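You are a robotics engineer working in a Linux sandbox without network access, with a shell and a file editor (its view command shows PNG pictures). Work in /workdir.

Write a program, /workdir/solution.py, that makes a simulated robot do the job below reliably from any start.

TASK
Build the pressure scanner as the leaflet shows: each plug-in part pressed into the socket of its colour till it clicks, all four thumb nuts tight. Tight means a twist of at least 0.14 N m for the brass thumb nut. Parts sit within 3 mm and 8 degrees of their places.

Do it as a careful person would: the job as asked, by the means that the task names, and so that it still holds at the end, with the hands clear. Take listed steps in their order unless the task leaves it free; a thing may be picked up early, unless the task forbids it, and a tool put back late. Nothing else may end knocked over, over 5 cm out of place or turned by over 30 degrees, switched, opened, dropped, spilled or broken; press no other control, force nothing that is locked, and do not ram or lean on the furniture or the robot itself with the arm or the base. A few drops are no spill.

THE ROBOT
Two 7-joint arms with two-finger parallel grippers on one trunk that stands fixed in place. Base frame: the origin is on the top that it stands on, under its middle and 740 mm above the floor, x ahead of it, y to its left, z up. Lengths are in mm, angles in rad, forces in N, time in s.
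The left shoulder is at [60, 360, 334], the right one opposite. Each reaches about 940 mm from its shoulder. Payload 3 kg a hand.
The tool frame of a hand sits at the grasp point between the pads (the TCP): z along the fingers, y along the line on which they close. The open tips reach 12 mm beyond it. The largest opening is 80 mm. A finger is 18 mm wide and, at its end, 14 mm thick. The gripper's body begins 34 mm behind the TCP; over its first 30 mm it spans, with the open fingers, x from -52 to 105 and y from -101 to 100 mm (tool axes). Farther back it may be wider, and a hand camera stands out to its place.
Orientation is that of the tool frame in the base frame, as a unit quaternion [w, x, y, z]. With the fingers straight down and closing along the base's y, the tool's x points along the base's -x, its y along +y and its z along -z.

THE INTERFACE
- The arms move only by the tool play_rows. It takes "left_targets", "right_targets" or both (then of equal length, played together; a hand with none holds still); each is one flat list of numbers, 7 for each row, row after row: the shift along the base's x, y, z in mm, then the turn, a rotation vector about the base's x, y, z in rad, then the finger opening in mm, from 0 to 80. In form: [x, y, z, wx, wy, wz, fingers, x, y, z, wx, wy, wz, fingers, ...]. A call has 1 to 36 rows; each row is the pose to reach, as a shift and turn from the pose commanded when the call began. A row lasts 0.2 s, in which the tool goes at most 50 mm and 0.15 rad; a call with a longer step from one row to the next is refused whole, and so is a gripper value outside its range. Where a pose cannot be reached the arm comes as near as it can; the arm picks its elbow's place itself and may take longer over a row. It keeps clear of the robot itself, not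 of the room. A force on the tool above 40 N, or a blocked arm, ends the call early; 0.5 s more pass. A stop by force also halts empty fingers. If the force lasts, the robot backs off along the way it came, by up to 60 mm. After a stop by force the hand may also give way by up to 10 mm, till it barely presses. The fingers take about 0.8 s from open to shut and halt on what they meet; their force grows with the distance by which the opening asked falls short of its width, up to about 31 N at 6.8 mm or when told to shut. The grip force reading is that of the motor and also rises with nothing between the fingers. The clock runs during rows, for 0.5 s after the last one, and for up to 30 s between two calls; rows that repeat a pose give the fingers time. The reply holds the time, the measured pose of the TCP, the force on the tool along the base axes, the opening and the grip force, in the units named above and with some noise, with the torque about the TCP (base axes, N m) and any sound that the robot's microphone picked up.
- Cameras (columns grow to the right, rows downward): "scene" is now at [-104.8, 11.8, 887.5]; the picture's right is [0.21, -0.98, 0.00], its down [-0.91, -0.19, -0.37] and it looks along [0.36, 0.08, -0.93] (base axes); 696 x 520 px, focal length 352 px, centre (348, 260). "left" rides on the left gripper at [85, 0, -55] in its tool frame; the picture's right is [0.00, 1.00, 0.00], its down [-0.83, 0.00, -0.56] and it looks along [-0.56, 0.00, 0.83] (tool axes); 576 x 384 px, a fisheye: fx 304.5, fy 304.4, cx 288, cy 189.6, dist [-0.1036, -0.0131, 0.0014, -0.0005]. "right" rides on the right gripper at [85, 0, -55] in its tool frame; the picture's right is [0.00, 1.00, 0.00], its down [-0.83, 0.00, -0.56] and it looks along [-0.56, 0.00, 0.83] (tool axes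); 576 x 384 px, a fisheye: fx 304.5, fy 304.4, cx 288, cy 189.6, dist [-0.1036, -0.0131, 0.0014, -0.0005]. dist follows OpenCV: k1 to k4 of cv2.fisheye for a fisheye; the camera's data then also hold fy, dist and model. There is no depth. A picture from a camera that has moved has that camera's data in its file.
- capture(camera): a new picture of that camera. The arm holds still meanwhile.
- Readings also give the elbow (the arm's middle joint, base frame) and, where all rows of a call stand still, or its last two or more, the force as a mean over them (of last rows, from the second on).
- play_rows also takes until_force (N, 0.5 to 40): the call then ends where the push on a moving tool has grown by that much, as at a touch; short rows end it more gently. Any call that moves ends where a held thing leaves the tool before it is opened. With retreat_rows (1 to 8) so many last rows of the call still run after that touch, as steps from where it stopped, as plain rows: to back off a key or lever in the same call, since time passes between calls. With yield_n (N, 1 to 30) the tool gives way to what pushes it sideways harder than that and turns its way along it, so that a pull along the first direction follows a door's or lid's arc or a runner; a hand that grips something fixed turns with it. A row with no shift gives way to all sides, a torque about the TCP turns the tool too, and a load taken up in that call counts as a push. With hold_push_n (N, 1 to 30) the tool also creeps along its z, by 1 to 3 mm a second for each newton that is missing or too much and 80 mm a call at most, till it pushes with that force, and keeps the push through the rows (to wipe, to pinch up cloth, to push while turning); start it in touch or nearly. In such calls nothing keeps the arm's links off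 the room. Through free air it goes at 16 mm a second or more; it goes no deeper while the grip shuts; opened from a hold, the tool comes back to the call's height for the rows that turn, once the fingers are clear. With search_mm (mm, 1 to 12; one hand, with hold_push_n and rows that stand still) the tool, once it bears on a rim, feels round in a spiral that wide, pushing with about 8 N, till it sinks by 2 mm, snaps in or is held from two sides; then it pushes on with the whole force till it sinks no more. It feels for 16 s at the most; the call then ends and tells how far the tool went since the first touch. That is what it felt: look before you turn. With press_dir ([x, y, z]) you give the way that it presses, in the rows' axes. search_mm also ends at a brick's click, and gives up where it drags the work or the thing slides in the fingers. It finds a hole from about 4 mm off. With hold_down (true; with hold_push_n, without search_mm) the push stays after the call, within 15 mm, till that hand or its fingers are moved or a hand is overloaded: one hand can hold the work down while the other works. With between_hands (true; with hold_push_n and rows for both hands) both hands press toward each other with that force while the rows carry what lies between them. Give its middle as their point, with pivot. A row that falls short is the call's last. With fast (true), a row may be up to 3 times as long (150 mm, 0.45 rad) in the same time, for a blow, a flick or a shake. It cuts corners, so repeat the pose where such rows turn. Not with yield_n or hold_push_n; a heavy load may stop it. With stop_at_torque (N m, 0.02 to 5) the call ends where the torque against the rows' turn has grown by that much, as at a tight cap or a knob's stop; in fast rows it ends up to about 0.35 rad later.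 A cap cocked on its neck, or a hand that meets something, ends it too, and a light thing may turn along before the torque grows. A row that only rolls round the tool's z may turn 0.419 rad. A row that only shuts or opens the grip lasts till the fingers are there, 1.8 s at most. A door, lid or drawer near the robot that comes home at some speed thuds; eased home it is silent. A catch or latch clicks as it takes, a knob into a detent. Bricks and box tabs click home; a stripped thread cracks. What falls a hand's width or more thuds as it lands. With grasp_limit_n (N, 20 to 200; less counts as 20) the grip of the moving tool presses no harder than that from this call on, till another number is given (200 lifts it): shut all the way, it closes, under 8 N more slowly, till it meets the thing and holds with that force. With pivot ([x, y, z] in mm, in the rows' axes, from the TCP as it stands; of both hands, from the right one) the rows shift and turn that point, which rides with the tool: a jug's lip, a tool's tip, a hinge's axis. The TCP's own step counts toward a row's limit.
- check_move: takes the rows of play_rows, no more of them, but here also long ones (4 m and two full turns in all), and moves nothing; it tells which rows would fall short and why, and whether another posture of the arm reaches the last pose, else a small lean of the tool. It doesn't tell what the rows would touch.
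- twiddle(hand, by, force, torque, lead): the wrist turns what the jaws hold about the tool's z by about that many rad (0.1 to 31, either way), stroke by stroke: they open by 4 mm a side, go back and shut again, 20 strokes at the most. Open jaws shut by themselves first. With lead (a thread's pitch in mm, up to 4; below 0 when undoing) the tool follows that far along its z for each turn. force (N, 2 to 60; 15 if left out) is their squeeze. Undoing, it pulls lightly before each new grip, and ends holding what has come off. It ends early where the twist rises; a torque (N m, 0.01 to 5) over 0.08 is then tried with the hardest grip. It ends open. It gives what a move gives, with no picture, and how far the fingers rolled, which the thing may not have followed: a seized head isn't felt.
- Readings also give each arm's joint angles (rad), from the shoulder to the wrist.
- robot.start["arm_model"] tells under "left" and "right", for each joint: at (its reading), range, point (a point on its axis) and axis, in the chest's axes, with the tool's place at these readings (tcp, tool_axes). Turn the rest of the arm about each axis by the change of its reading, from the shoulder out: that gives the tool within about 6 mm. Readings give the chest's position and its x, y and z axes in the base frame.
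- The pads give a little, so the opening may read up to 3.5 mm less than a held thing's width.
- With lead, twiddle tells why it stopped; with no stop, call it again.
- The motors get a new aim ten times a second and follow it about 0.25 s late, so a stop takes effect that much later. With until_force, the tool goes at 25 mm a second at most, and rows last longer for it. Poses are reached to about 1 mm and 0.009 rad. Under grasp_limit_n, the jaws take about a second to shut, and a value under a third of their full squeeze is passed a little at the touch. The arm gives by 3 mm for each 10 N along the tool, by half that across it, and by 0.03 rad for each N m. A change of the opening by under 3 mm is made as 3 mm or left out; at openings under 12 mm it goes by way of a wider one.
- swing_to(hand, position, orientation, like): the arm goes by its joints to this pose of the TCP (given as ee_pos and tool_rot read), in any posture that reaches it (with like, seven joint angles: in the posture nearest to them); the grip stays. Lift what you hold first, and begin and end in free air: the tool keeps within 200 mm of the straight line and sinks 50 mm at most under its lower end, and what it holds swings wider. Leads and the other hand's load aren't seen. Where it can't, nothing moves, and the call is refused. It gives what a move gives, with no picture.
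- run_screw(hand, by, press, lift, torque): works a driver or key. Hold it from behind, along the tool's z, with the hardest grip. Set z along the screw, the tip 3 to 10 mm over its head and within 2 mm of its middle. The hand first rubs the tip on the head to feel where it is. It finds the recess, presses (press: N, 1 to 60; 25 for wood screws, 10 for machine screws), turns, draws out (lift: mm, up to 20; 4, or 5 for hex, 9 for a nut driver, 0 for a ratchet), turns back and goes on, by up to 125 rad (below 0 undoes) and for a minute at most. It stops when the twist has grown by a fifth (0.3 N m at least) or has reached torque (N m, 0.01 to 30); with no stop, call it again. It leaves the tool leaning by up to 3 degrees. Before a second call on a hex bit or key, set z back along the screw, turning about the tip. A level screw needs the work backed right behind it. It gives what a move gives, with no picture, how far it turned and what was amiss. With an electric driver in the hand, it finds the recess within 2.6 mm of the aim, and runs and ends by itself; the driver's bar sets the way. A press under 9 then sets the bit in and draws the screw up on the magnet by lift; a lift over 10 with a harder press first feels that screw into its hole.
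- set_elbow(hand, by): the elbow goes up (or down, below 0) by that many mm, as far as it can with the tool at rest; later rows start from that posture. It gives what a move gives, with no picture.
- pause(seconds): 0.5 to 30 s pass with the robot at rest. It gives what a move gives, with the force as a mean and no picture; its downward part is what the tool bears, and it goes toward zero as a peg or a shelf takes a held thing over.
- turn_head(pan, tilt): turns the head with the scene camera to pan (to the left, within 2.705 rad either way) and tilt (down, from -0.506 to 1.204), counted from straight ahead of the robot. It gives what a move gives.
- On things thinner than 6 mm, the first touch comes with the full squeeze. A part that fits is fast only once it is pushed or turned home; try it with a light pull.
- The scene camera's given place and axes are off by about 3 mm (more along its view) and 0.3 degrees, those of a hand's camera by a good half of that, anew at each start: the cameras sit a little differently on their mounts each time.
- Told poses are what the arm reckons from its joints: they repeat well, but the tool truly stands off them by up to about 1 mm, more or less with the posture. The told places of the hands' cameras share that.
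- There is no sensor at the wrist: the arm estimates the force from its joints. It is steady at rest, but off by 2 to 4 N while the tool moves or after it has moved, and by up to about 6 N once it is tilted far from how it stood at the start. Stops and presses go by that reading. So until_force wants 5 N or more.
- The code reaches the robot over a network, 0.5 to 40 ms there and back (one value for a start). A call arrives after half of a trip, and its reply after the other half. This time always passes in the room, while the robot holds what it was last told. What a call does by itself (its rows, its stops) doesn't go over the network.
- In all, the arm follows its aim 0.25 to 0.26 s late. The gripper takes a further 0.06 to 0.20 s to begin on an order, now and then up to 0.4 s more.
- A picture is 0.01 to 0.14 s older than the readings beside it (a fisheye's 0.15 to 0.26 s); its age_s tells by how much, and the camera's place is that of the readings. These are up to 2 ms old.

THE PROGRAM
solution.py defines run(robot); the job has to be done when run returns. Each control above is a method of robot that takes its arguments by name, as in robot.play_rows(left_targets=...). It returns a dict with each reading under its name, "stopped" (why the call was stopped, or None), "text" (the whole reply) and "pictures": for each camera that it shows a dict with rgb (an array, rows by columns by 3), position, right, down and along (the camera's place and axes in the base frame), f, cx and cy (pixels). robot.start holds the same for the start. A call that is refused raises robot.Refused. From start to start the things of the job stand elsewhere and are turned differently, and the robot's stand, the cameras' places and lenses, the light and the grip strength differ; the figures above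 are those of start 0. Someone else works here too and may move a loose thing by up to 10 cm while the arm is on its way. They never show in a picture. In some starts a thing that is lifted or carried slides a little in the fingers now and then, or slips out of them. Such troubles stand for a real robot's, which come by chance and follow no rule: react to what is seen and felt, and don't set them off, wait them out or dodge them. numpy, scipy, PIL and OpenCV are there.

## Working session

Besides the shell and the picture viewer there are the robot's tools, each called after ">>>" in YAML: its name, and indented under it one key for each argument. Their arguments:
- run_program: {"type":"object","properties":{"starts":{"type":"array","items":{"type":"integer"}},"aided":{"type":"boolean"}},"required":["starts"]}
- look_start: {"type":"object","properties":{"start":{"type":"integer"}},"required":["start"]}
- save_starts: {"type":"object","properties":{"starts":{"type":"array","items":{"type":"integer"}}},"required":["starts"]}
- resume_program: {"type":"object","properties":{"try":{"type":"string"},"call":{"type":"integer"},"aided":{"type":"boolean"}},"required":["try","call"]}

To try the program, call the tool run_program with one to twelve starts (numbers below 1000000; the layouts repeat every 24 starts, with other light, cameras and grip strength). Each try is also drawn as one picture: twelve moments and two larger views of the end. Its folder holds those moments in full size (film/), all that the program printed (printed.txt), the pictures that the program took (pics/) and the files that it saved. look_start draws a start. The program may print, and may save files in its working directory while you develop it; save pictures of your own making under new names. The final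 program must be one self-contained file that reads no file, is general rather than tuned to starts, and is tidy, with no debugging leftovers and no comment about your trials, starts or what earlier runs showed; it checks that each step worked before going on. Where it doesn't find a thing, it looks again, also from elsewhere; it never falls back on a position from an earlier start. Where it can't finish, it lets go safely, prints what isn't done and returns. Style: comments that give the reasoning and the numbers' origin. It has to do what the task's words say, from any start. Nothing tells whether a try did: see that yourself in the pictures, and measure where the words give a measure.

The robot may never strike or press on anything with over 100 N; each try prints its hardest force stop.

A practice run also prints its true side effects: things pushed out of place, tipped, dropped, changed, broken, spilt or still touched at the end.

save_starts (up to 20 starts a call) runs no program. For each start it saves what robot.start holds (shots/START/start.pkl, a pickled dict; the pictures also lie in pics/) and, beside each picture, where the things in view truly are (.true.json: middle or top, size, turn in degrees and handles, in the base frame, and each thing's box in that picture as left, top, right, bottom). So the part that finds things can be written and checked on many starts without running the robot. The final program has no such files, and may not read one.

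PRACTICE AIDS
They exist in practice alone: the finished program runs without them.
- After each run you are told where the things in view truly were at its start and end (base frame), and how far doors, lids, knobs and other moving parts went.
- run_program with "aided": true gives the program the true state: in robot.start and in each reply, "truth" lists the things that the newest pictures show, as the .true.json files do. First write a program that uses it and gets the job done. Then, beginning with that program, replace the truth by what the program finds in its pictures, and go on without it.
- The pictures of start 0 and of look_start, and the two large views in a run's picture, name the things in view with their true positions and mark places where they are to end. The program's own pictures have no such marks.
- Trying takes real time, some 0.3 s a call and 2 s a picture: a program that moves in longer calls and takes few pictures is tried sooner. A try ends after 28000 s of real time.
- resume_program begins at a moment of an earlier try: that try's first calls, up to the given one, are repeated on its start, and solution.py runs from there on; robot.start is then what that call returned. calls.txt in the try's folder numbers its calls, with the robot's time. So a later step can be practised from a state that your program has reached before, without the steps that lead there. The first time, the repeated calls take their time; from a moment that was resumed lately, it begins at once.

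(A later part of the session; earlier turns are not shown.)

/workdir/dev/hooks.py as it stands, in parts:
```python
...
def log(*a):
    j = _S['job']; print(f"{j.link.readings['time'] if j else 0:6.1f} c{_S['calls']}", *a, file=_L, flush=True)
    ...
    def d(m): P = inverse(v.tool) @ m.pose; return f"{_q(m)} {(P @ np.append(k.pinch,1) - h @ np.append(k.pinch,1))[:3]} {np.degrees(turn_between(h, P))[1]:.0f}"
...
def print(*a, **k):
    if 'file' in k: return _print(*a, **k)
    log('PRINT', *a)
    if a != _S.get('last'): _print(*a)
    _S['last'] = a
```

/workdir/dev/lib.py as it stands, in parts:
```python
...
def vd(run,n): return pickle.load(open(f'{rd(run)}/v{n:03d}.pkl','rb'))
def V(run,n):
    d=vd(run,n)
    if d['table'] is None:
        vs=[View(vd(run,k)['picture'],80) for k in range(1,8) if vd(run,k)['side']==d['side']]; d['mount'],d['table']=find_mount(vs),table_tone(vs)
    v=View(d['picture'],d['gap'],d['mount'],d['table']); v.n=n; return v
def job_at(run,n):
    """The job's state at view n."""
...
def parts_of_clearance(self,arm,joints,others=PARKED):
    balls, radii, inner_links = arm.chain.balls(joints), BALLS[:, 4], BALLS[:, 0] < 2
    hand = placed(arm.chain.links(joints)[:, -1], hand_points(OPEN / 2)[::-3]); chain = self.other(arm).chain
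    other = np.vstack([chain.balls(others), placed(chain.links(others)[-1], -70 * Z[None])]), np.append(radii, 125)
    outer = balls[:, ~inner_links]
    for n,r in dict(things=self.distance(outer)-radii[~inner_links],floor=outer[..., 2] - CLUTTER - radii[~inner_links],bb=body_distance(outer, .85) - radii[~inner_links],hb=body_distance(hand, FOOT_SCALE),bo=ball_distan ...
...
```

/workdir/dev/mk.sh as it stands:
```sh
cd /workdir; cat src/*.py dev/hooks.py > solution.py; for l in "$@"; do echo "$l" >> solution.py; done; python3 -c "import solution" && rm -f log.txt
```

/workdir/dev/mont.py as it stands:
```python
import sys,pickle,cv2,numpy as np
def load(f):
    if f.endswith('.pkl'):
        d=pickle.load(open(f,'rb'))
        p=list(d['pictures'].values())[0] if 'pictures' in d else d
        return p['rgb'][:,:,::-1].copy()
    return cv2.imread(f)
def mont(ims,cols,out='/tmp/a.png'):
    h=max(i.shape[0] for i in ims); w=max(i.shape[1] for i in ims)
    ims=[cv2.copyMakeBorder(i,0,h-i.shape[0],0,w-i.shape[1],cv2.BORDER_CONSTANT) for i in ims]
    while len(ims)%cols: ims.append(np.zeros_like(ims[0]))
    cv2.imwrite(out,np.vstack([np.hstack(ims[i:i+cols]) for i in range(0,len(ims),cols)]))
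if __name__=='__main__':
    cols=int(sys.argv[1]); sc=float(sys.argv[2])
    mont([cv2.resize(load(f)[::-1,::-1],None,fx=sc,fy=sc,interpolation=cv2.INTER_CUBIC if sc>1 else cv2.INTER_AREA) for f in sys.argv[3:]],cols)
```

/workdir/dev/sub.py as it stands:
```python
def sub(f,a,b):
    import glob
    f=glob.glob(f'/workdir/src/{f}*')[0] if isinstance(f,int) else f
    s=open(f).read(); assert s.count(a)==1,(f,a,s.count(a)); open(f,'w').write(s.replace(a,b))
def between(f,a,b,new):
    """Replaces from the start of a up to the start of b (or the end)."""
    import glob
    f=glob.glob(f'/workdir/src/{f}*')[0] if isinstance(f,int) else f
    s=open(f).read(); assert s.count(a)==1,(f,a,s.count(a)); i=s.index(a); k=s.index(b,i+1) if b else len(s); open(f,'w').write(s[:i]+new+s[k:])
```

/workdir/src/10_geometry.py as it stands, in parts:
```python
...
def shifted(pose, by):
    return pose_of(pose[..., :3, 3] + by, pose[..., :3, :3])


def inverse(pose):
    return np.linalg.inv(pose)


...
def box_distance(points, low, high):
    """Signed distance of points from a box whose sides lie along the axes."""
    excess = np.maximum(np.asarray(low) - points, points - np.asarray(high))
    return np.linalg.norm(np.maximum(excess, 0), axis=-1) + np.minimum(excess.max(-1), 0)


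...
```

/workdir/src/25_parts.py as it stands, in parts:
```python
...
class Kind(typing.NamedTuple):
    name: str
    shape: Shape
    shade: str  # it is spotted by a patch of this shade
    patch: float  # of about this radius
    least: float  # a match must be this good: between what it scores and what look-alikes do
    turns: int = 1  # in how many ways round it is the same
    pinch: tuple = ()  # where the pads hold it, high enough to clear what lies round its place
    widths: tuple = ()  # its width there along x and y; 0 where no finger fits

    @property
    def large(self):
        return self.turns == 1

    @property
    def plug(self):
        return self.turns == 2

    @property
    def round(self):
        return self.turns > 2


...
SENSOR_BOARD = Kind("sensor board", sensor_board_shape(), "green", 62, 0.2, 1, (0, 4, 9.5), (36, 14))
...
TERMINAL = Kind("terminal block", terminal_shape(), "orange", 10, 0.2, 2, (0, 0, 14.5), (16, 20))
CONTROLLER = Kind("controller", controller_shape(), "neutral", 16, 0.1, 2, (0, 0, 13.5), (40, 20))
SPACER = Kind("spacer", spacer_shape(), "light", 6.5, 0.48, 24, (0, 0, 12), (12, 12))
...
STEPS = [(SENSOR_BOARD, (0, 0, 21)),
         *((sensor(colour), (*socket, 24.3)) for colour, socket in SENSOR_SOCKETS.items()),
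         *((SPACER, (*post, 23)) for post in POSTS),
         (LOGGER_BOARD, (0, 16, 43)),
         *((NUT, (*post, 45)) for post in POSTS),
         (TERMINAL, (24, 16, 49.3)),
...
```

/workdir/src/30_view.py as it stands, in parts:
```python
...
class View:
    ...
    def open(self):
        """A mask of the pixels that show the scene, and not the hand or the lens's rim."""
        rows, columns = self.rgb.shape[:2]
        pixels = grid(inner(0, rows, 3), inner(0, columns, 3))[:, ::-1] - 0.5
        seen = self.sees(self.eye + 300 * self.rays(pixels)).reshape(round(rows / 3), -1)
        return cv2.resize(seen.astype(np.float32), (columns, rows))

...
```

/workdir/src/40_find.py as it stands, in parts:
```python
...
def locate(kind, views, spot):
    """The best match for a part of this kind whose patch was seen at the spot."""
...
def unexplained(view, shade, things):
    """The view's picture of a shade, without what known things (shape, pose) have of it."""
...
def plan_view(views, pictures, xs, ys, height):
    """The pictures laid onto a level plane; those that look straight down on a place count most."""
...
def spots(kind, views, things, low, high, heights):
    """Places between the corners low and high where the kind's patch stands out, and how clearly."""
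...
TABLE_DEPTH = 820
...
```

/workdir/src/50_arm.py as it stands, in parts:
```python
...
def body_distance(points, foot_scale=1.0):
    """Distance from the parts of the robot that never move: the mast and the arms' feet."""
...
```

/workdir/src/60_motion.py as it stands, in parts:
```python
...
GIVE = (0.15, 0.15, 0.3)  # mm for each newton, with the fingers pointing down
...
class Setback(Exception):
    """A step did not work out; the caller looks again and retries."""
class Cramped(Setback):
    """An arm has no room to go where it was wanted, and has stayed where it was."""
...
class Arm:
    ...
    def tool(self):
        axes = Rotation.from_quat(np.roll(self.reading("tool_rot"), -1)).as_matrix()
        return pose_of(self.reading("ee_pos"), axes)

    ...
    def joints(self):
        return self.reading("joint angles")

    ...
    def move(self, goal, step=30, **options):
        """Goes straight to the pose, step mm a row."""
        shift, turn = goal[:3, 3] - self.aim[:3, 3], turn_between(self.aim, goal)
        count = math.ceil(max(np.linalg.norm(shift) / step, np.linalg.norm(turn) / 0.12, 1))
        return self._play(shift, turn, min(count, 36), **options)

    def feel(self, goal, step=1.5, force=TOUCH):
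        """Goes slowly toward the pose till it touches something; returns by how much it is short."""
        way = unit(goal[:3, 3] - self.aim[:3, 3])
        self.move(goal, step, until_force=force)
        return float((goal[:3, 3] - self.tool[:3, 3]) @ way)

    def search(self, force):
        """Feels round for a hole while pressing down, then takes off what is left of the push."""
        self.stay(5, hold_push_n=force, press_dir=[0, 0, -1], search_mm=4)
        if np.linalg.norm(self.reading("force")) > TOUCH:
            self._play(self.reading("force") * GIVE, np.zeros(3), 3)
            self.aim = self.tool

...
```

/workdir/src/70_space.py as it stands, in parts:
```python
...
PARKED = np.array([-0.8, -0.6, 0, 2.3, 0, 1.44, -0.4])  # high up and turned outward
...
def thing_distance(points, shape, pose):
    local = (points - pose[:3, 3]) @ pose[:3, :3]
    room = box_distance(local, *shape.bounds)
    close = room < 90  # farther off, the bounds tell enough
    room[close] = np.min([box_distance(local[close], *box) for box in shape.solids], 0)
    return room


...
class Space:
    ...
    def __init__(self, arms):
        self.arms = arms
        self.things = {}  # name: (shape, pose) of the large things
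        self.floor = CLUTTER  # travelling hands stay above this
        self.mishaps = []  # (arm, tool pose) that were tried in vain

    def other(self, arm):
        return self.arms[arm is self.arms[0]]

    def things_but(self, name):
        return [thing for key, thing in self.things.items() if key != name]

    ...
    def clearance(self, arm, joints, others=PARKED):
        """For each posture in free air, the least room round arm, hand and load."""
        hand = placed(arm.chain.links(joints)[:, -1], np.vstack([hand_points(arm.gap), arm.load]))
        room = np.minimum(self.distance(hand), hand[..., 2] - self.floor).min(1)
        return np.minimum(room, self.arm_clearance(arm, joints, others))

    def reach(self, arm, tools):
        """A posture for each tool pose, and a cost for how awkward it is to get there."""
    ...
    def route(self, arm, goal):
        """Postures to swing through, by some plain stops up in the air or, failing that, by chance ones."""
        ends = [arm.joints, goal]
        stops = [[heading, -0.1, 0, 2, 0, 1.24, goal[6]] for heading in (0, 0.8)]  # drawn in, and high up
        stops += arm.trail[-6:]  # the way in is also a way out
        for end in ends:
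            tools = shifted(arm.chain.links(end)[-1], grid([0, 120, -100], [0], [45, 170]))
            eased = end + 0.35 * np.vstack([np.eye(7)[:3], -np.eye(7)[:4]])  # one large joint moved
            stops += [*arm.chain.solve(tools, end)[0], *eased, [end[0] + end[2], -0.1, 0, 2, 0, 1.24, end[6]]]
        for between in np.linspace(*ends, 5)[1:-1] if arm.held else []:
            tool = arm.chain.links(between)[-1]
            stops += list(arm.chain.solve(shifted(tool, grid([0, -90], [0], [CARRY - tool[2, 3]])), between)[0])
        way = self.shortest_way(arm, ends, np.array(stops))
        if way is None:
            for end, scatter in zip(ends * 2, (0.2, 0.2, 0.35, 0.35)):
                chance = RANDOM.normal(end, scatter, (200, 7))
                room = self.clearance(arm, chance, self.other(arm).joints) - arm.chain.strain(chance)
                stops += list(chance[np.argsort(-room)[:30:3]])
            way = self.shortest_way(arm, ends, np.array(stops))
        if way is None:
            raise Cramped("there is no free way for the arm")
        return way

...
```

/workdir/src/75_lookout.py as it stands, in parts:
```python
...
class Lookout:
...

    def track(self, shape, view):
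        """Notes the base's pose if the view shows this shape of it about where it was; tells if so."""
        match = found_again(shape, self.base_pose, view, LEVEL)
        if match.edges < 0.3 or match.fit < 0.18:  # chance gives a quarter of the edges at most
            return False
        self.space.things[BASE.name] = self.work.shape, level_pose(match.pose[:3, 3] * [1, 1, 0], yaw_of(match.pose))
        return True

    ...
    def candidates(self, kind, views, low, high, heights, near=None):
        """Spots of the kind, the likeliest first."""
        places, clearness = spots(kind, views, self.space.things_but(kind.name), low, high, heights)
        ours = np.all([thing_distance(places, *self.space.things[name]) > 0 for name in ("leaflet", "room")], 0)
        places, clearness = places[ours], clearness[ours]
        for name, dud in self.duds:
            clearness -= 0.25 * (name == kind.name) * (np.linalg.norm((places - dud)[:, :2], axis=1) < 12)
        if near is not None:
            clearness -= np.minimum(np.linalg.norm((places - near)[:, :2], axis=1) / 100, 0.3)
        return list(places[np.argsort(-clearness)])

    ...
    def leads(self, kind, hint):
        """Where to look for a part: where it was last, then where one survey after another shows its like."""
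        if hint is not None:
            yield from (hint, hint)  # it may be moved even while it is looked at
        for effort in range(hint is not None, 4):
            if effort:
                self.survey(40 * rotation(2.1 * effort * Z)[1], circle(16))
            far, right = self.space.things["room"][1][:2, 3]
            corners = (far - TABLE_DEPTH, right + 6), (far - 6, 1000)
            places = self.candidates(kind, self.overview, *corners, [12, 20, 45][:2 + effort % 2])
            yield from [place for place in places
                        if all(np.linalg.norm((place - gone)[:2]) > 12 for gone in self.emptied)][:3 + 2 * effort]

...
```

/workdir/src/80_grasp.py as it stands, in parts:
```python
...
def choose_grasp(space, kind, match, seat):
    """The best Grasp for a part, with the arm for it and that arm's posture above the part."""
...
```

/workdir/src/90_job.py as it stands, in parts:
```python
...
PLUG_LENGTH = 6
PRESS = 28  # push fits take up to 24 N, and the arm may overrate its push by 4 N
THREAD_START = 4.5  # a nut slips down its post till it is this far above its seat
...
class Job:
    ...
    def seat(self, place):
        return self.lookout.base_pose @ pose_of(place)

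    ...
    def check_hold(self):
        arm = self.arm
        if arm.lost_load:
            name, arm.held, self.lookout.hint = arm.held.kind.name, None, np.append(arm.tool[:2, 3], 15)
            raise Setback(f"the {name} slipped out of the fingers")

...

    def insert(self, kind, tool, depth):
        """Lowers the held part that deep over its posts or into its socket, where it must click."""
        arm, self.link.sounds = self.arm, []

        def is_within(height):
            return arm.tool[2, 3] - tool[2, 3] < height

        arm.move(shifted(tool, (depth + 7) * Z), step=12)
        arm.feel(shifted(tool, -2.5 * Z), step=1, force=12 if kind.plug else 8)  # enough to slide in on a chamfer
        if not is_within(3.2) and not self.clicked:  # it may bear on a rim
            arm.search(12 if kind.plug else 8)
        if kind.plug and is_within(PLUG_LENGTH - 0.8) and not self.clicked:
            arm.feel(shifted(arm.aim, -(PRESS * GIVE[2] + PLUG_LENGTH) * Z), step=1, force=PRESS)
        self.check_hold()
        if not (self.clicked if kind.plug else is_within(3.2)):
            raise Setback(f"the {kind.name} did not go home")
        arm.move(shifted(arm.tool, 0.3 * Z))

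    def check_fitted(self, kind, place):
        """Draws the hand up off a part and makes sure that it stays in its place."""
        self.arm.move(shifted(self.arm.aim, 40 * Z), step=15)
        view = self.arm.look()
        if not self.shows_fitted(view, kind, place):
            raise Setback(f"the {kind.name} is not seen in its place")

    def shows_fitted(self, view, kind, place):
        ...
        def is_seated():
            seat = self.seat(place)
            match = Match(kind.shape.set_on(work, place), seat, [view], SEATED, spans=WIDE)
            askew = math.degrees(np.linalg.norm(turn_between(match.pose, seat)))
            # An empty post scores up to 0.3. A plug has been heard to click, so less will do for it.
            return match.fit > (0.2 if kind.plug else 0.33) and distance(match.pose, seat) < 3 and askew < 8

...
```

```bash
cd /workdir && python3 - <<'E'
exec(open('dev/sub.py').read())
between(40,'def spots(','# The leaflet leans','''def spots(kind, views, things, low, high, heights):
    """Places between the corners low and high where the kind's patch stands out, and how clearly."""
    cell = kind.patch / 3
    xs, ys = (np.arange(low[k], high[k], cell) for k in (0, 1))

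    def contrast(shade, size):
        radius = np.hypot(*np.mgrid[-6:7, -6:7]) * kind.patch / size / 3
        inside, around = radius <= 1, (radius > 1.3) & (radius <= 2)
        kernel = inside / inside.sum() - around / around.sum()
        pictures = [unexplained(view, shade, things) for view in views]
        return np.array([cv2.filter2D(plan_view(views, pictures, xs, ys, z), -1, kernel) for z in heights])

    layers = contrast(kind.shade, kind.patch)
    if kind is CONTROLLER:  # rails and holders are as colourless, but lack its bright lid
        layers *= 1 + np.maximum(contrast("light", 8), 0)
    response = layers.max(0)
    i, j = np.nonzero((response > 0.3) & (response == cv2.dilate(response, np.ones((9, 9)))))
    places = np.column_stack([xs[i], ys[j], np.take(heights, layers.argmax(0)[i, j])])
    free = body_distance(places) > 0
    return places[free], response[i, j][free]


''')
E
python3 dev/t_ctl.py; cat > /tmp/t.py <<'E'
exec(open('/workdir/dev/lib.py').read())
import time
j=job_at('039_22',213); s=j.space; a=j.arm
print(a.joints, s.other(a).joints, a.chain.low, a.chain.high)
for n in range(203,214): d=vd('039_22',n); print(n,d['side'],np.array(d['joints'][d['side']]))
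parts_of_clearance(s,a,a.joints[None]); print(s.clearance(a,a.joints[None]))
t=time.time()
try: print(s.route(a,PARKED))
except Exception as e: print(e)
print(time.time()-t)
E
python3 /tmp/t.py
```

```text
028_0  true 1.25 d2 false 1.01(726,218) 0.89(726,314) 0.85(726,432)   | close 128 true 1.46 d3 false 
028_1  true 1.30 d2 false 0.92(422,-150) 0.73(342,-230) 0.70(347,-358)   | close 140 true 1.10 d5 false 0.71(352,-231) 0.64(352,-290) 0.63(352,-348)
035_2  true 1.39 d1 false 0.92(365,-156) 0.69(344,-353) 0.69(376,186)   | close 158 true 1.16 d3 false 0.65(371,179)
039_3  true 1.22 d3 false 0.95(70,-124) 0.71(347,-358) 0.67(-85,111)   | close 216 true 1.26 d3 false 0.41(373,180)
028_4  true 1.36 d3 false 0.75(592,-571) 0.73(347,-134) 0.71(347,-256)   | close 154 true 1.17 d3 false 
028_5  true 1.34 d2 false 0.94(387,-457) 0.71(712,-670) 0.69(344,-233)   | close 138 true 1.24 d3 false 0.74(440,-680) 0.61(408,-680)
031_6  true 1.31 d5 false 0.96(96,74) 0.70(592,-571) 0.70(342,-128)   | close 157 true 1.42 d3 false 
034_7  true 1.38 d0 false 0.92(155,-211) 0.69(587,-574) 0.68(347,-131)   | close 80 true 1.38 d3 false 0.70(351,-139) 0.69(345,-192) 0.67(345,-230)
031_8  true 1.36 d1 false 0.92(173,-193) 0.68(349,-246) 0.67(-88,202)   | close 154 true 1.24 d4 false 0.76(345,-288) 0.72(345,-352)
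039_9  true 1.39 d1 false 0.87(75,-25) 0.72(598,-574) 0.69(347,-131)   | close 139 true 1.15 d4 false 0.68(346,-128) 0.68(352,-219) 0.65(346,-182)
038_10 true 0.90 d3 false 0.87(342,-532) 0.72(347,-340) 0.65(347,-457)   | close 153 true 1.18 d3 false 0.46(356,83) 0.38(276,83)
034_11 true 1.22 d3 false 0.74(598,-574) 0.72(310,-169) 0.71(726,322)   | close 227 true 1.28 d3 false 0.88(351,-167) 0.78(351,-263) 0.71(351,-236)
038_12 true 1.31 d2 false 0.82(534,-150) 0.78(619,-523) 0.71(678,-523)   | close 120 true 1.26 d3 false 0.73(348,-210) 0.69(348,-146) 0.69(348,-178)
028_13 true 1.36 d2 false 0.95(275,-262) 0.67(-88,112) 0.66(-88,197)   | close 120 true 1.31 d3 false 1.06(351,-61) 0.81(351,-93) 0.75(351,-130)
031_14 true 1.25 d2 false 0.86(381,-288) 0.73(595,-571) 0.67(-88,117)   | close 142 true 1.22 d4 false 
039_15 true 1.30 d1 false 0.87(413,-355) 0.68(-136,-494) 0.68(-136,-153)   | close 143 true 1.06 d5 false 
038_16 true 0.99 d4 false 0.90(416,-371) 0.69(347,-355) 0.65(342,-227)   | close 147 true 1.28 d3 false 
039_17 true 1.28 d1 false 0.88(310,-200) 0.69(347,-157) 0.69(672,803)
034_18 true 1.24 d3 false 0.76(310,-56) 0.74(726,333) 0.69(347,-157)   | close 152 true 1.40 d3 false 0.87(348,-32) 0.79(348,-58) 0.77(348,-138)
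028_19 true 1.26 d3 false 0.91(67,-96) 0.77(589,-571) 0.65(723,309)   | close 120 true 1.25 d3 false 0.87(344,-261)
034_20 true 1.31 d2 false 0.93(368,-32) 0.77(608,-523) 0.74(347,-80)   | close 189 true 1.12 d3 false 0.74(234,32)
039_21 true 1.35 d1 false 0.96(408,-307) 0.68(344,-227) 0.68(344,-355)   | close 115 true 1.22 d4 false 
039_22 true 1.08 d2 false 0.88(128,-70) 0.75(619,-523) 0.71(-133,480)   | close 158 true 0.99 d5 false 0.73(237,71) 0.66(295,-142) 0.66(295,-169)
034_23 true 1.27 d3 false 0.89(80,-29) 0.69(294,-29) 0.69(-133,467)   | close 167 true 1.32 d3 false 
[ 2.47  0.54  0.48  2.18 -0.04  1.36  0.28] [-0.81 -0.6   0.    2.3   0.    1.44 -0.4 ] [-2.86 -1.73 -2.86  0.1  -2.86 -0.58 -3.65] [2.86 1.73 2.86 3.04 2.86 3.12 2.08]
203 right [ 2.19  0.04  0.47  2.72 -0.34  0.97 -0.2 ]
204 right [ 2.28  0.44  0.3   2.32 -0.24  1.31  0.04]
205 right [ 2.25  0.04  0.41  2.72 -0.34  0.96 -0.2 ]
206 right [ 2.28  0.4   0.29  2.16 -0.46  1.17 -0.26]
207 right [ 2.48  0.73  0.1   1.66 -0.59  1.21 -0.63]
208 right [2.11 0.29 0.44 2.53 0.07 1.23 0.18]
209 right [2.09 0.2  0.45 2.5  0.04 1.05 0.18]
210 right [ 2.11  0.17  0.42  2.63 -0.21  0.36 -1.19]
211 right [ 2.48 -0.07  0.45  2.68  0.46  1.37  0.25]
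212 right [2.45 0.28 0.53 2.52 0.08 1.24 0.21]
213 right [ 2.47  0.54  0.48  2.18 -0.04  1.36  0.28]
things [105.] [0]
floor [88.] [19]
bb [126.] [4]
hb [60.] [106]
bo [346.] [11]
ho [592.] [2]
hs [272.] [8]
ht [412.] [9]
[34.45]
there is no free way for the arm
52.04126286506653
```

```bash
cd /workdir && python3 - <<'E'
exec(open('dev/sub.py').read())
sub(90,'''        arm.move(shifted(tool, (depth + 7) * Z), step=12)
        arm.feel(shifted(tool, -2.5 * Z), step=1, force=12 if kind.plug else 8)  # enough to slide in on a chamfer
        if not is_within(3.2) and not self.clicked:  # it may bear on a rim
            arm.search(12 if kind.plug else 8)
''','''        force = 12 if kind.plug else 8  # enough to slide in on a chamfer
        arm.move(shifted(tool, (depth + 7) * Z), step=12)
        arm.feel(shifted(tool, -2.5 * Z), step=1, force=force)
        if not is_within(3.2) and not self.clicked:  # it may bear on a rim
            arm.search(force)
            if not kind.plug and is_within(depth - 1.5):
                arm.feel(shifted(arm.aim, (tool[2, 3] - 2.5 - arm.aim[2, 3]) * Z), step=1, force=force)
''')
sub(25,'"neutral", 16, 0.1,','"neutral", 16, 0.12,')
sub(75,'''        places, clearness = spots(kind, views, self.space.things_but(kind.name), low, high, heights)
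        ours = np.all([thing_distance(places, *self.space.things[name]) > 0 for name in ("leaflet", "room")], 0)
''','''        places, clearness = spots(kind, views, self.space.things_but(kind.name), low, high, heights)
        ours = np.all([thing_distance(places, *self.space.things[name]) > 0 for name in ("leaflet", "room")], 0)
        ours &= box_distance(places[:, :2], *self.table_corners) <= 0
''')
sub(75,'''            far, right = self.space.things["room"][1][:2, 3]
            corners = (far - TABLE_DEPTH, right + 6), (far - 6, 1000)
            places = self.candidates(kind, self.overview, *corners, [12, 20, 45][:2 + effort % 2])
''','''            places = self.candidates(kind, self.overview, *self.table_corners, [12, 20, 45][:2 + effort % 2])
''')
sub(75,'''    def track(self''','''    @property
    def table_corners(self):
        """The near right and far left corners of where a part can lie within reach."""
        far, right = self.space.things["room"][1][:2, 3]
        return (far - TABLE_DEPTH, right + 2), (far - 4, 1000)

    def track(self''')
sub(70,'''        if way is None:
            for end, scatter''','''        if way is None:
            stops += arm.trail[-24:-6]
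            for end, scatter''')
sub(70,'''        if way is None:
            raise Cramped("there is no free way for the arm")
        return way
''','''        self.dead_ends = 0 if way is not None else self.dead_ends + 1
        if way is None:
            raise (Cramped if self.dead_ends < 10 else Impasse)("there is no free way for the arm")
        return way
''')
sub(70,'''that were tried in vain
''','''that were tried in vain
        self.dead_ends = 0  # how many searches for a way have failed in a row
''')
E
dev/lg 039_3 41 43 -a; dev/lg 039_3 880 1000 | grep -v "hover\|STEP\|GRASP" | cut -c1-160 | tail -48; dev/lg 039_15 -g '!!'; dev/lg 039_22 36 46 -a | cut -c1-170
```

```text
c41 . play_ r [300.4 -76.1 71.6] F [-0.9 -1.2 3.6] gap 35.3 {'until_force': 8} STOP touch
c42 . play_ r [299.2 -76.8 66.5] F [0.8 -1. -0.6] gap 35.3 {'hold_push_n': 8, 'search_mm': 4} STOP it sank and bears again, or is held from two sides
c42 !! insert Setback the sensor board did not go home
c42 PRINT Trying again: the sensor board did not go home.
c43 . play_ r [298.6 -77.1 86.4] F [0.5 -0.2 -1.3] gap 35.3 uf
c43 STEP 0 sensor board (0, 0, 21)
c881 seated f0.53 e0.77 c0.37 [0.4 0.9 -0.1] yaw -0 tilt 0.5
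c881 TIGHT 33:TF30 [349.0, -47.0, 51.0]
c881 DONE thumb nut
c886 fit terminal block [180, 181] q0.66 e0.73 c0.91 [157.2 -41.6 0. ] yaw 77 tilt 0.0 ERR [0.2 -1.6 0.2] tilt 0
c894 grip 15.4 35.4 f0.33 e0.45 c0.47 [-1.2 -0. 0. ]
c898 hold f0.16 e0.23 c0.39 [-0.7 0. -0. ] 0 | slid f0.36 e0.44 c0.63 [0.5 0. 3.4] -29 TRUE [0.8 -0.2 0.4] tilt 0
c898 !! see_hold Setback the terminal block has shifted in the fingers
c901 hold f0.32 e0.40 c0.62 [-0.1 0.4 -0. ] 0 | slid f0.42 e0.46 c0.82 [-0. 0.1 3.1] -16 TRUE [4.9 0.5 -1.4] tilt 29
c901 work f0.38 e0.46 c0.66 [292.8 -78.2 0.6] yaw -159 tilt 0.1 ERR [-1.2 -1.3 -0.4] tilt 0
c901 !! line_up Setback the terminal block cannot be fitted as it is held
c904 hold f0.36 e0.45 c0.61 [-0. 0.3 -0. ] 0 | slid f0.46 e0.51 c0.78 [-0.2 0. 2.9] -19 TRUE [3. 0.9 -2.6] tilt 29
c906 . play_ l [543.3 281.9 22.2] F [3.2 0.4 1.6] gap 15.0 uf STOP touch
c913 fit terminal block [187, 188] q0.40 e0.52 c0.76 [544.6 281.6 9.9] yaw 120 tilt 90.0 ERR [0.5 -0.2 -0.1] tilt 90
c920 grip 19.9 35.1 f0.46 e0.62 c0.48 [-0.8 0.9 0.4]
c924 hold f0.53 e0.56 c0.90 [-0.6 -0.4 -0. ] -0 | slid f0.60 e0.63 c0.89 [0.4 -0.2 -0.6] 0 TRUE [1.4 0.5 -2.1] tilt 29
c926 . play_ l [450.7 257.6 18.8] F [4.2 0.2 1.8] gap 19.9 uf STOP touch
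c933 fit terminal block [192, 193] q0.46 e0.61 c0.76 [448.6 253.6 7.9] yaw 99 tilt 90.0 ERR [0.5 -1.6 -0.1] tilt 90
c940 grip 19.2 34.9 f0.55 e0.59 c0.85 [-2.3 -0.1 2.6]
c944 hold f0.61 e0.65 c0.86 [-0.3 -0.2 -0.1] 1 | slid f0.69 e0.74 c0.86 [0.4 -0.1 -0.7] 0 TRUE [3.8 1.7 -3.2] tilt 9
c946 . play_ l [456.5 280.1 17.9] F [5.1 -0.2 1.8] gap 19.2 uf STOP touch
c953 fit terminal block [197, 198] q0.57 e0.70 c0.82 [450. 279.1 -0. ] yaw 0 tilt 0.0 ERR [0. -0.9 0.2] tilt 0
c960 grip 19.2 35.1 f0.34 e0.42 c0.64 [-0.9 -0.1 -0. ]
c964 hold f0.23 e0.34 c0.37 [0.8 -0. 0. ] -0 | slid f0.41 e0.55 c0.49 [0.2 -0.1 2.1] -18 TRUE [1.6 -0.8 0.7] tilt 0
c964 !! see_hold Setback the terminal block has shifted in the fingers
c967 hold f0.39 e0.47 c0.65 [0. 0.1 -0. ] -0 | slid f0.41 e0.49 c0.69 [0.4 -0.1 -1.4] 19 TRUE [2.1 -1.4 -1.2] tilt 17
c967 work f0.36 e0.47 c0.54 [293. -78.3 0.3] yaw -159 tilt 0.3 ERR [-0.8 -1.4 -0.7] tilt 0
c967 !! line_up Setback the terminal block cannot be fitted as it is held
c970 hold f0.48 e0.56 c0.70 [-0. -0.1 -0. ] 0 | slid f0.52 e0.59 c0.75 [-0.8 0. -0.7] 18 TRUE [3.1 1. -1.5] tilt 17
c972 . play_ l [481.2 249.3 21.9] F [1.4 -0.8 1.1] gap 19.2 uf STOP touch
c979 fit terminal block [204, 205] q0.62 e0.75 c0.83 [475.6 250.8 0. ] yaw -30 tilt 0.0 ERR [0.6 -1.2 0.2] tilt 0
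c986 grip 19.2 35.4 f0.49 e0.53 c0.83 [-1.5 -0.4 -0. ]
c990 hold f0.29 e0.43 c0.35 [-0.5 0.3 0. ] 0 | slid f0.36 e0.53 c0.36 [0.6 0.1 0.5] -17 TRUE [1.4 -0.8 -1.5] tilt 1
c990 work f0.34 e0.46 c0.47 [293.2 -77.9 -0.4] yaw -159 tilt 0.4 ERR [-0.7 -1. -1.4] tilt 0
c991 insert at [278.3 -101.2 70. ] yaw 21 tilt 180.0
c994 . play_ l [277.8 -100.5 69.5] F [0.6 0.7 0.5] gap 19.2 {'until_force': 28} STOP touch
c994 !! insert Setback the terminal block did not go home
c995 . play_ l [277.6 -100.6 71.5] F [0.8 -0.9 -0.6] gap 19.2 uf STOP touch
c997 hold f0.32 e0.45 c0.43 [-0.7 0.3 0. ] 0 | slid f0.31 e0.42 c0.47 [-0.1 0.1 -0.3] 1 TRUE [2.2 -1.2 -1.1] tilt 0
c997 work f0.34 e0.45 c0.51 [292.9 -78. -0.2] yaw -159 tilt 0.3 ERR [0.1 -1.1 -1.2] tilt 0
c998 insert at [277.9 -101.4 70. ] yaw 21 tilt 180.0
c1000 . play_ l [277.8 -100.5 72.3] F [0.7 -0.2 1.1] gap 19.2 {'until_force': 12} STOP touch
c298 !! pick Setback the logger board slipped out of the fingers
c312 !! pick Setback the logger board slipped out of the fingers
c36 . swing r [378.4 320.8 124.9] F [0.8 0.3 -0.5] gap 13.4
c37 . swing r [298.3 33.1 104.1] F [0.7 0.4 -3.3] gap 13.4
c38 . swing r [150.3 91. 104.3] F [2.8 0. -1.6] gap 13.4
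c39 view 12 right [162.6 6. 157.4]
c39 hold f0.46 e0.55 c0.66 [-0. 0.2 0. ] -1 | slid f0.53 e0.62 c0.70 [-0.1 0.1 0.7] -0 TRUE [0.5 1.1 0.9] tilt 0
c39 work f0.60 e0.62 c0.94 [267.2 105.5 0.1] yaw -83 tilt 0.1 ERR [1.2 1.5 -0.9] tilt 0
c40 . play_ r [271.6 106.6 104.7] F [1.8 0.4 -3.1] gap 13.4
c41 view 13 right [283.4 21.7 157.7]
c41 hold f0.47 e0.54 c0.72 [0. 0.1 0. ] -1 | slid f0.54 e0.62 c0.74 [-0.1 0.1 0.7] -0 TRUE [1.4 0.5 1.2] tilt 0
c41 insert at [271.1 106.6 36.1] yaw -83 tilt 180.0
c42 . play_ r [271.3 106.4 76.9] F [0.9 -0.6 -0.8] gap 13.4
c43 . play_ r [270.9 106.3 70.3] F [0.5 -1.8 -0.3] gap 13.4 {'until_force': 8} STOP touch
c44 . play_ r [269.7 106.2 48.1] F [1.7 -1.1 1.6] gap 0.0 {'hold_push_n': 8, 'search_mm': 4} STOP the held thing left the tool
c44 !! insert Setback the sensor board slipped out of the fingers
c44 PRINT Trying again: the sensor board slipped out of the fingers.
c45 . play_ r [269.2 106.3 79.6] F [0.6 0.2 -2. ] gap 0.0 uf
c45 STEP 0 sensor board (0, 0, 21)
c46 . swing r [298.6 134.3 152.3] F [0.4 0.4 -0.9] gap 0.0
```

```bash
cd /workdir && dev/lg 039_3 990 1006 -a | cut -c1-160; grep -n -A1 "^ *99[345]" runs/039_start3/calls.txt | cut -c1-400; dev/lg 039_15 290 330 | grep -v "STEP" | cut -c1-160; dev/lg 039_22 46 68 | cut -c1-150
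```

```text
c990 view 208 left [358.9 -71.2 145.9]
c990 hold f0.29 e0.43 c0.35 [-0.5 0.3 0. ] 0 | slid f0.36 e0.53 c0.36 [0.6 0.1 0.5] -17 TRUE [1.4 -0.8 -1.5] tilt 1
c990 work f0.34 e0.46 c0.47 [293.2 -77.9 -0.4] yaw -159 tilt 0.4 ERR [-0.7 -1. -1.4] tilt 0
c991 . play_ l [278.2 -101.9 89.6] F [1.7 -0.4 -0.5] gap 19.2
c991 insert at [278.3 -101.2 70. ] yaw 21 tilt 180.0
c992 . play_ l [278. -101.7 83. ] F [0.4 -0.2 0.1] gap 19.2
c993 . play_ l [278.1 -100.9 70.9] F [-0.4 2.7 8.1] gap 19.2 {'until_force': 12}
c994 . play_ l [277.8 -100.5 69.5] F [0.6 0.7 0.5] gap 19.2 {'until_force': 28} STOP touch
c994 !! insert Setback the terminal block did not go home
c994 PRINT Trying again: the terminal block did not go home.
c995 . play_ l [277.6 -100.6 71.5] F [0.8 -0.9 -0.6] gap 19.2 uf STOP touch
c995 STEP 14 terminal block (24, 16, 49.3)
c996 . swing l [278.5 -101.4 89.7] F [1.8 -0.6 -1.4] gap 19.2
c997 view 209 left [359.5 -71.3 146.3]
c997 hold f0.32 e0.45 c0.43 [-0.7 0.3 0. ] 0 | slid f0.31 e0.42 c0.47 [-0.1 0.1 -0.3] 1 TRUE [2.2 -1.2 -1.1] tilt 0
c997 work f0.34 e0.45 c0.51 [292.9 -78. -0.2] yaw -159 tilt 0.3 ERR [0.1 -1.1 -1.2] tilt 0
c998 . play_ l [278.3 -101.5 89.7] F [2.2 -0.5 -1.4] gap 19.2
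c998 insert at [277.9 -101.4 70. ] yaw 21 tilt 180.0
c999 . play_ l [278.3 -101.8 83. ] F [0.9 -1.6 -0.2] gap 19.2
c1000 . play_ l [277.8 -100.5 72.3] F [0.7 -0.2 1.1] gap 19.2 {'until_force': 12} STOP touch
c1001 . play_ l [277.7 -100.5 69.5] F [-0.1 2.7 2.2] gap 19.2 {'until_force': 28} STOP touch HEARD snap
c1002 . play_ l [277.7 -100.5 69.5] F [-0.1 3. 1.7] gap 19.2
c1002 INSERTED off [-0.2 0.9 -0.5]
c1003 . play_ l [277.7 -100.4 69.5] F [1.5 -0.7 -0.2] gap 24.1
c1004 . play_ l [277.6 -101.2 109.5] F [0.8 -1.5 -2. ] gap 24.1
c1005 view 210 left [358.8 -71.1 166. ]
c1005 seated f0.58 e0.59 c0.96 [0. 0.4 -0.1] yaw -0 tilt 0.7
c1005 DONE terminal block
c1005 STEP 15 controller (-16, 16, 49.3)
c1006 . swing l [369.9 153.7 110.3] F [1.1 -1.5 0.1] gap 24.1
993:993 1778.0 s play_rows
994:994 1780.9 s play_rows
995:995 1781.9 s play_rows
996-996 1782.8 s swing_to
c293 hover f0.65 e0.73 c0.78 [-0.3 -0.4 -0.1] ERR [0.2 0. -0.1] tilt 0
c297 grip 19.4 33.0 f0.54 e0.72 c0.49 [-1.4 -0.1 0.1]
c298 . play_ r [246.3 299.1 61.6] F [0.2 0.1 -0.4] gap 0.0 STOP the held thing left the tool
c298 !! pick Setback the logger board slipped out of the fingers
c303 fit logger board [77, 78] q0.61 e0.80 c0.77 [243.2 298.8 -0. ] yaw 174 tilt 0.0 ERR [1.2 -0.2 -0. ] tilt 0
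c303 GRASP right cost 0.0 square True lay 0.00 open 25.0 [248.2 298.3 15.5] yaw -6 tilt 180.0 room [20.3]
c307 hover f0.65 e0.74 c0.77 [-0.9 -0.2 0. ] ERR [0.3 -0.4 -0. ] tilt 0
c311 grip 19.4 33.4 f0.51 e0.70 c0.45 [-0.5 -0.1 0.1]
c312 . play_ r [246.8 298. 65.8] F [2.7 1. -2.3] gap 0.0 STOP the held thing left the tool
c312 !! pick Setback the logger board slipped out of the fingers
c317 fit logger board [81, 82] q0.61 e0.81 c0.75 [244.3 301.1 0. ] yaw 172 tilt 0.0 ERR [0.3 0.1 0. ] tilt 0
c317 GRASP right cost 0.0 square True lay 0.00 open 25.0 [249.2 300.4 15.5] yaw -8 tilt 180.0 room [21.3]
c321 hover f0.68 e0.76 c0.80 [-0.7 -0.3 0. ] ERR [-0.4 -0.2 0. ] tilt 0
c325 grip 19.4 33.0 f0.52 e0.71 c0.45 [-0.7 -0.1 0.1]
c328 hold f0.63 e0.72 c0.73 [-0. -0.1 0.1] -0 | slid f0.63 e0.73 c0.73 [-0. -0. 0.1] -0 TRUE [0.5 -0.5 0.3] tilt 0
c328 work f0.53 e0.67 c0.59 [250.4 -29.9 -0.7] yaw -91 tilt 0.2 ERR [0.3 0.1 -1.7] tilt 0
c330 hold f0.61 e0.69 c0.77 [-0. -0.1 0.1] -0 | slid f0.62 e0.69 c0.77 [-0.1 -0. 0.1] -0 TRUE [0.7 -0.7 0.5] tilt 0
c330 insert at [266.5 -24.5 58.3] yaw 89 tilt 180.0
c49 fit sensor board [14, 15] q0.51 e0.67 c0.75 [267.8 105.4 21.5] yaw -83 tilt 0.2 ERR [0.8 1.4 -0.1] tilt 0
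c49 GRASP right cost 0.0 square True lay 0.00 open 19.0 [271.7 105.9 37. ] yaw -83 tilt 179.8 room [57.6]
c52 hover f0.58 e0.68 c0.69 [-0.1 -0.2 -0. ] ERR [0.7 1.3 -0.1] tilt 0
c56 grip 13.4 27.8 f0.44 e0.52 c0.70 [0.8 0.1 0.1]
c59 hold f0.50 e0.58 c0.72 [0. 0. 0.1] -0 | slid f0.53 e0.61 c0.72 [-0.1 -0. 0.5] 0 TRUE [0.8 0.8 0.3] tilt 0
c59 work f0.61 e0.62 c0.95 [267.8 105.6 0.1] yaw -83 tilt 0.1 ERR [0.8 1.6 -0.9] tilt 0
c61 hold f0.53 e0.60 c0.77 [0. 0. 0.1] -0 | slid f0.55 e0.63 c0.76 [-0.1 -0. 0.5] 0 TRUE [1. 0.9 0.9] tilt 0
c61 insert at [271.8 106.9 36.6] yaw -83 tilt 180.0
c63 . play_ r [271.9 107.3 70.6] F [0.9 -0.2 0.3] gap 13.4 {'until_force': 8} STOP touch
c64 . play_ r [271.4 106.1 36.5] F [0.8 0.6 0. ] gap 13.4 {'hold_push_n': 8, 'search_mm': 4} STOP it sank and bears again, or is held from two sides
c65 INSERTED off [-0.5 -0.7 -0.1]
c68 seated f0.57 e0.66 c0.71 [-0.1 0.2 0.2] yaw -0 tilt 0.3
c68 DONE sensor board
c68 STEP 1 white sensor (48, -32, 24.3)
```

```bash
cd /workdir && for r in 027 028 031 034 035 038 039; do dev/lg $r -g 'insert Setback' | sed "s/^/$r /" | cut -c1-120; done; cat runs/0{27,28,31,34,35,38,39}*/log.txt | grep -c "HEARD snap"; cat runs/0{31,34,35,38,39}*/log.txt | grep  "until_force': 28" | grep -vc snap; cat runs/0{31,34,35,38,39}*/log.txt | grep  -o "HEARD .*" | sort | uniq -c;  cat runs/0{31,34,35,38,39}*/log.txt | grep "HEARD snap" | grep -o "{.*}" | sort | uniq -c; grep -n "c99[345] " runs/039_start3/log.txt | cut -c1-250; ls runs/039_start3 | grep -v pkl
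```

```text
027 2:c48 !! insert Setback the sensor board did not go home
027 13:c188 !! insert Setback the spacer did not go home
027 13:c195 !! insert Setback the spacer did not go home
027 13:c202 !! insert Setback the spacer did not go home
034 11:c1092 !! insert Setback the controller did not go home
034 11:c1099 !! insert Setback the controller did not go home
034 11:c1127 !! insert Setback the controller did not go home
034 18:c805 !! insert Setback the controller did not go home
034 18:c812 !! insert Setback the controller did not go home
038 12:c719 !! insert Setback the controller did not go home
038 16:c305 !! insert Setback the logger board did not go home
039 3:c42 !! insert Setback the sensor board did not go home
039 3:c994 !! insert Setback the terminal block did not go home
039 22:c44 !! insert Setback the sensor board slipped out of the fingers
178
1
    128 HEARD snap
      6 HEARD thud
      4 {'hold_push_n': 12, 'search_mm': 4}
    124 {'until_force': 28}
1340:1778.0 c993    . play_ l [ 278.1 -100.9   70.9] F [-0.4  2.7  8.1] gap 19.2 {'until_force': 12}  
1341:1780.9 c994    . play_ l [ 277.8 -100.5   69.5] F [0.6 0.7 0.5] gap 19.2 {'until_force': 28} STOP stopped in row 12 (left hand): the force on the tool changed by as much as was asked; the commanded pose now l 
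1342:1780.9 c994 !! insert Setback the terminal block did not go home
1343:1780.9 c994 PRINT Trying again: the terminal block did not go home.
1344:1781.9 c995    . play_ l [ 277.6 -100.6   71.5] F [ 0.8 -0.9 -0.6] gap 19.2 {'until_force': 6} STOP stopped in row 2 (left hand): the force on the tool changed by as much as was asked; the commanded pose now li 
1345:1781.9 c995 STEP 14 terminal block (24, 16, 49.3)
calls.txt
film
film.png
log.txt
pics
printed.txt
solution.py
```

```bash
cd /workdir && python3 - <<'E'
exec(open('dev/sub.py').read())
between(90,'    def insert(','    def check_fitted','''    def insert(self, kind, tool, depth):
        """Lowers the held part that deep over its posts, or presses it that deep into its socket."""
        arm, self.link.sounds = self.arm, []

        def height():
            return arm.tool[2, 3] - tool[2, 3]

        force = 12 if kind.plug else 8  # enough to slide in on a chamfer
        arm.move(shifted(tool, (depth + 7) * Z), step=12)
        arm.feel(shifted(tool, -2.5 * Z), step=1, force=force)
        if height() > 3.2 and not self.clicked:  # it may bear on a rim
            arm.search(force)
            if 3.2 < height() < depth - 1.5 and not kind.plug:
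                arm.feel(shifted(arm.aim, -(height() + 2.5) * Z), step=1, force=force)
        for press in PRESSES if kind.plug else []:
            if height() < depth - 0.8 and not self.clicked:
                arm.feel(shifted(arm.aim, -(press * GIVE[2] + depth) * Z), step=1, force=press)
                arm.move(arm.tool)
        self.check_hold()
        # A click may go unheard; but a plug that stays all the way down after such presses has latched.
        if height() > (1.5 if kind.plug else 3.2) and not self.clicked:
            raise Setback(f"the {kind.name} did not go home")
        arm.move(shifted(arm.tool, 0.3 * Z))

''')
sub(90,'PRESS = 28  # push fits take up to 24 N, and the arm may overrate its push by 4 N','PRESSES = (28, 33)  # push fits take up to 24 N, and the arm may overrate its push by 4 N or more')
sub(90,'''            # An empty post scores up to 0.3. A plug has been heard to click, so less will do for it.
            return match.fit > (0.2 if kind.plug else 0.33)''','''            # An empty post scores up to 0.3. Less will do for a plug that has been heard to click.
            return match.fit > (0.2 if self.clicked else 0.33)''')
E
cat > /tmp/t.py <<'E'
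import re,glob,numpy as np
Z=[];pre=[];Fz=[]
for f in glob.glob('/workdir/runs/03[4-9]*/log.txt'):
    L=open(f).read().split('\n')
    for i,l in enumerate(L):
        if 'insert at' in l: z0=float(re.search(r'\[(.*?)\]',l).group(1).split()[2])
        if 'HEARD snap' in l and "28}" in l:
            g=lambda l,k:float(re.findall(r'\[(.*?)\]',l)[k].split()[2])
            Z.append(g(l,0)-z0); pre.append(g(L[i-1],0)-z0); Fz.append(g(l,1))
for a in Z,pre,Fz: print(np.percentile(a,[0,5,25,50,75,95,100]).round(1))
E
python3 /tmp/t.py; cat > /tmp/t.py <<'E'
exec(open('/workdir/dev/lib.py').read())
j=job_at('039_17',9); s=j.space; vs=[V('039_17',8),V('039_17',9)]
m=locate(SENSOR_BOARD,vs,np.array([211,410,15.]))
g,a,q=choose_grasp(s,SENSOR_BOARD,m,j.seat(STEPS[0][1])); print(a.side,g.pitch,g.width,g.cost,(m.pose@inverse(g.hold))[:3,3],q)
E
python3 /tmp/t.py
```

```text
[-2.5 -1.3 -0.1  0.2  0.4  0.8  1.7]
[1.  1.2 1.4 1.6 1.7 3.  4.9]
[-5.  -1.8  0.1  1.7  2.9  7.6 17.2]
left 0.86 36 7.72 [217.33 418.7   26.85] [-0.41  0.15 -0.17  2.83  0.27  1.11 -0.08]
```

```bash
cd /workdir && python3 - <<'E'
exec(open('dev/sub.py').read())
sub(90,'''                arm.move(arm.tool)
''','')
E
sh dev/mk.sh
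```

```text
(no output)
```

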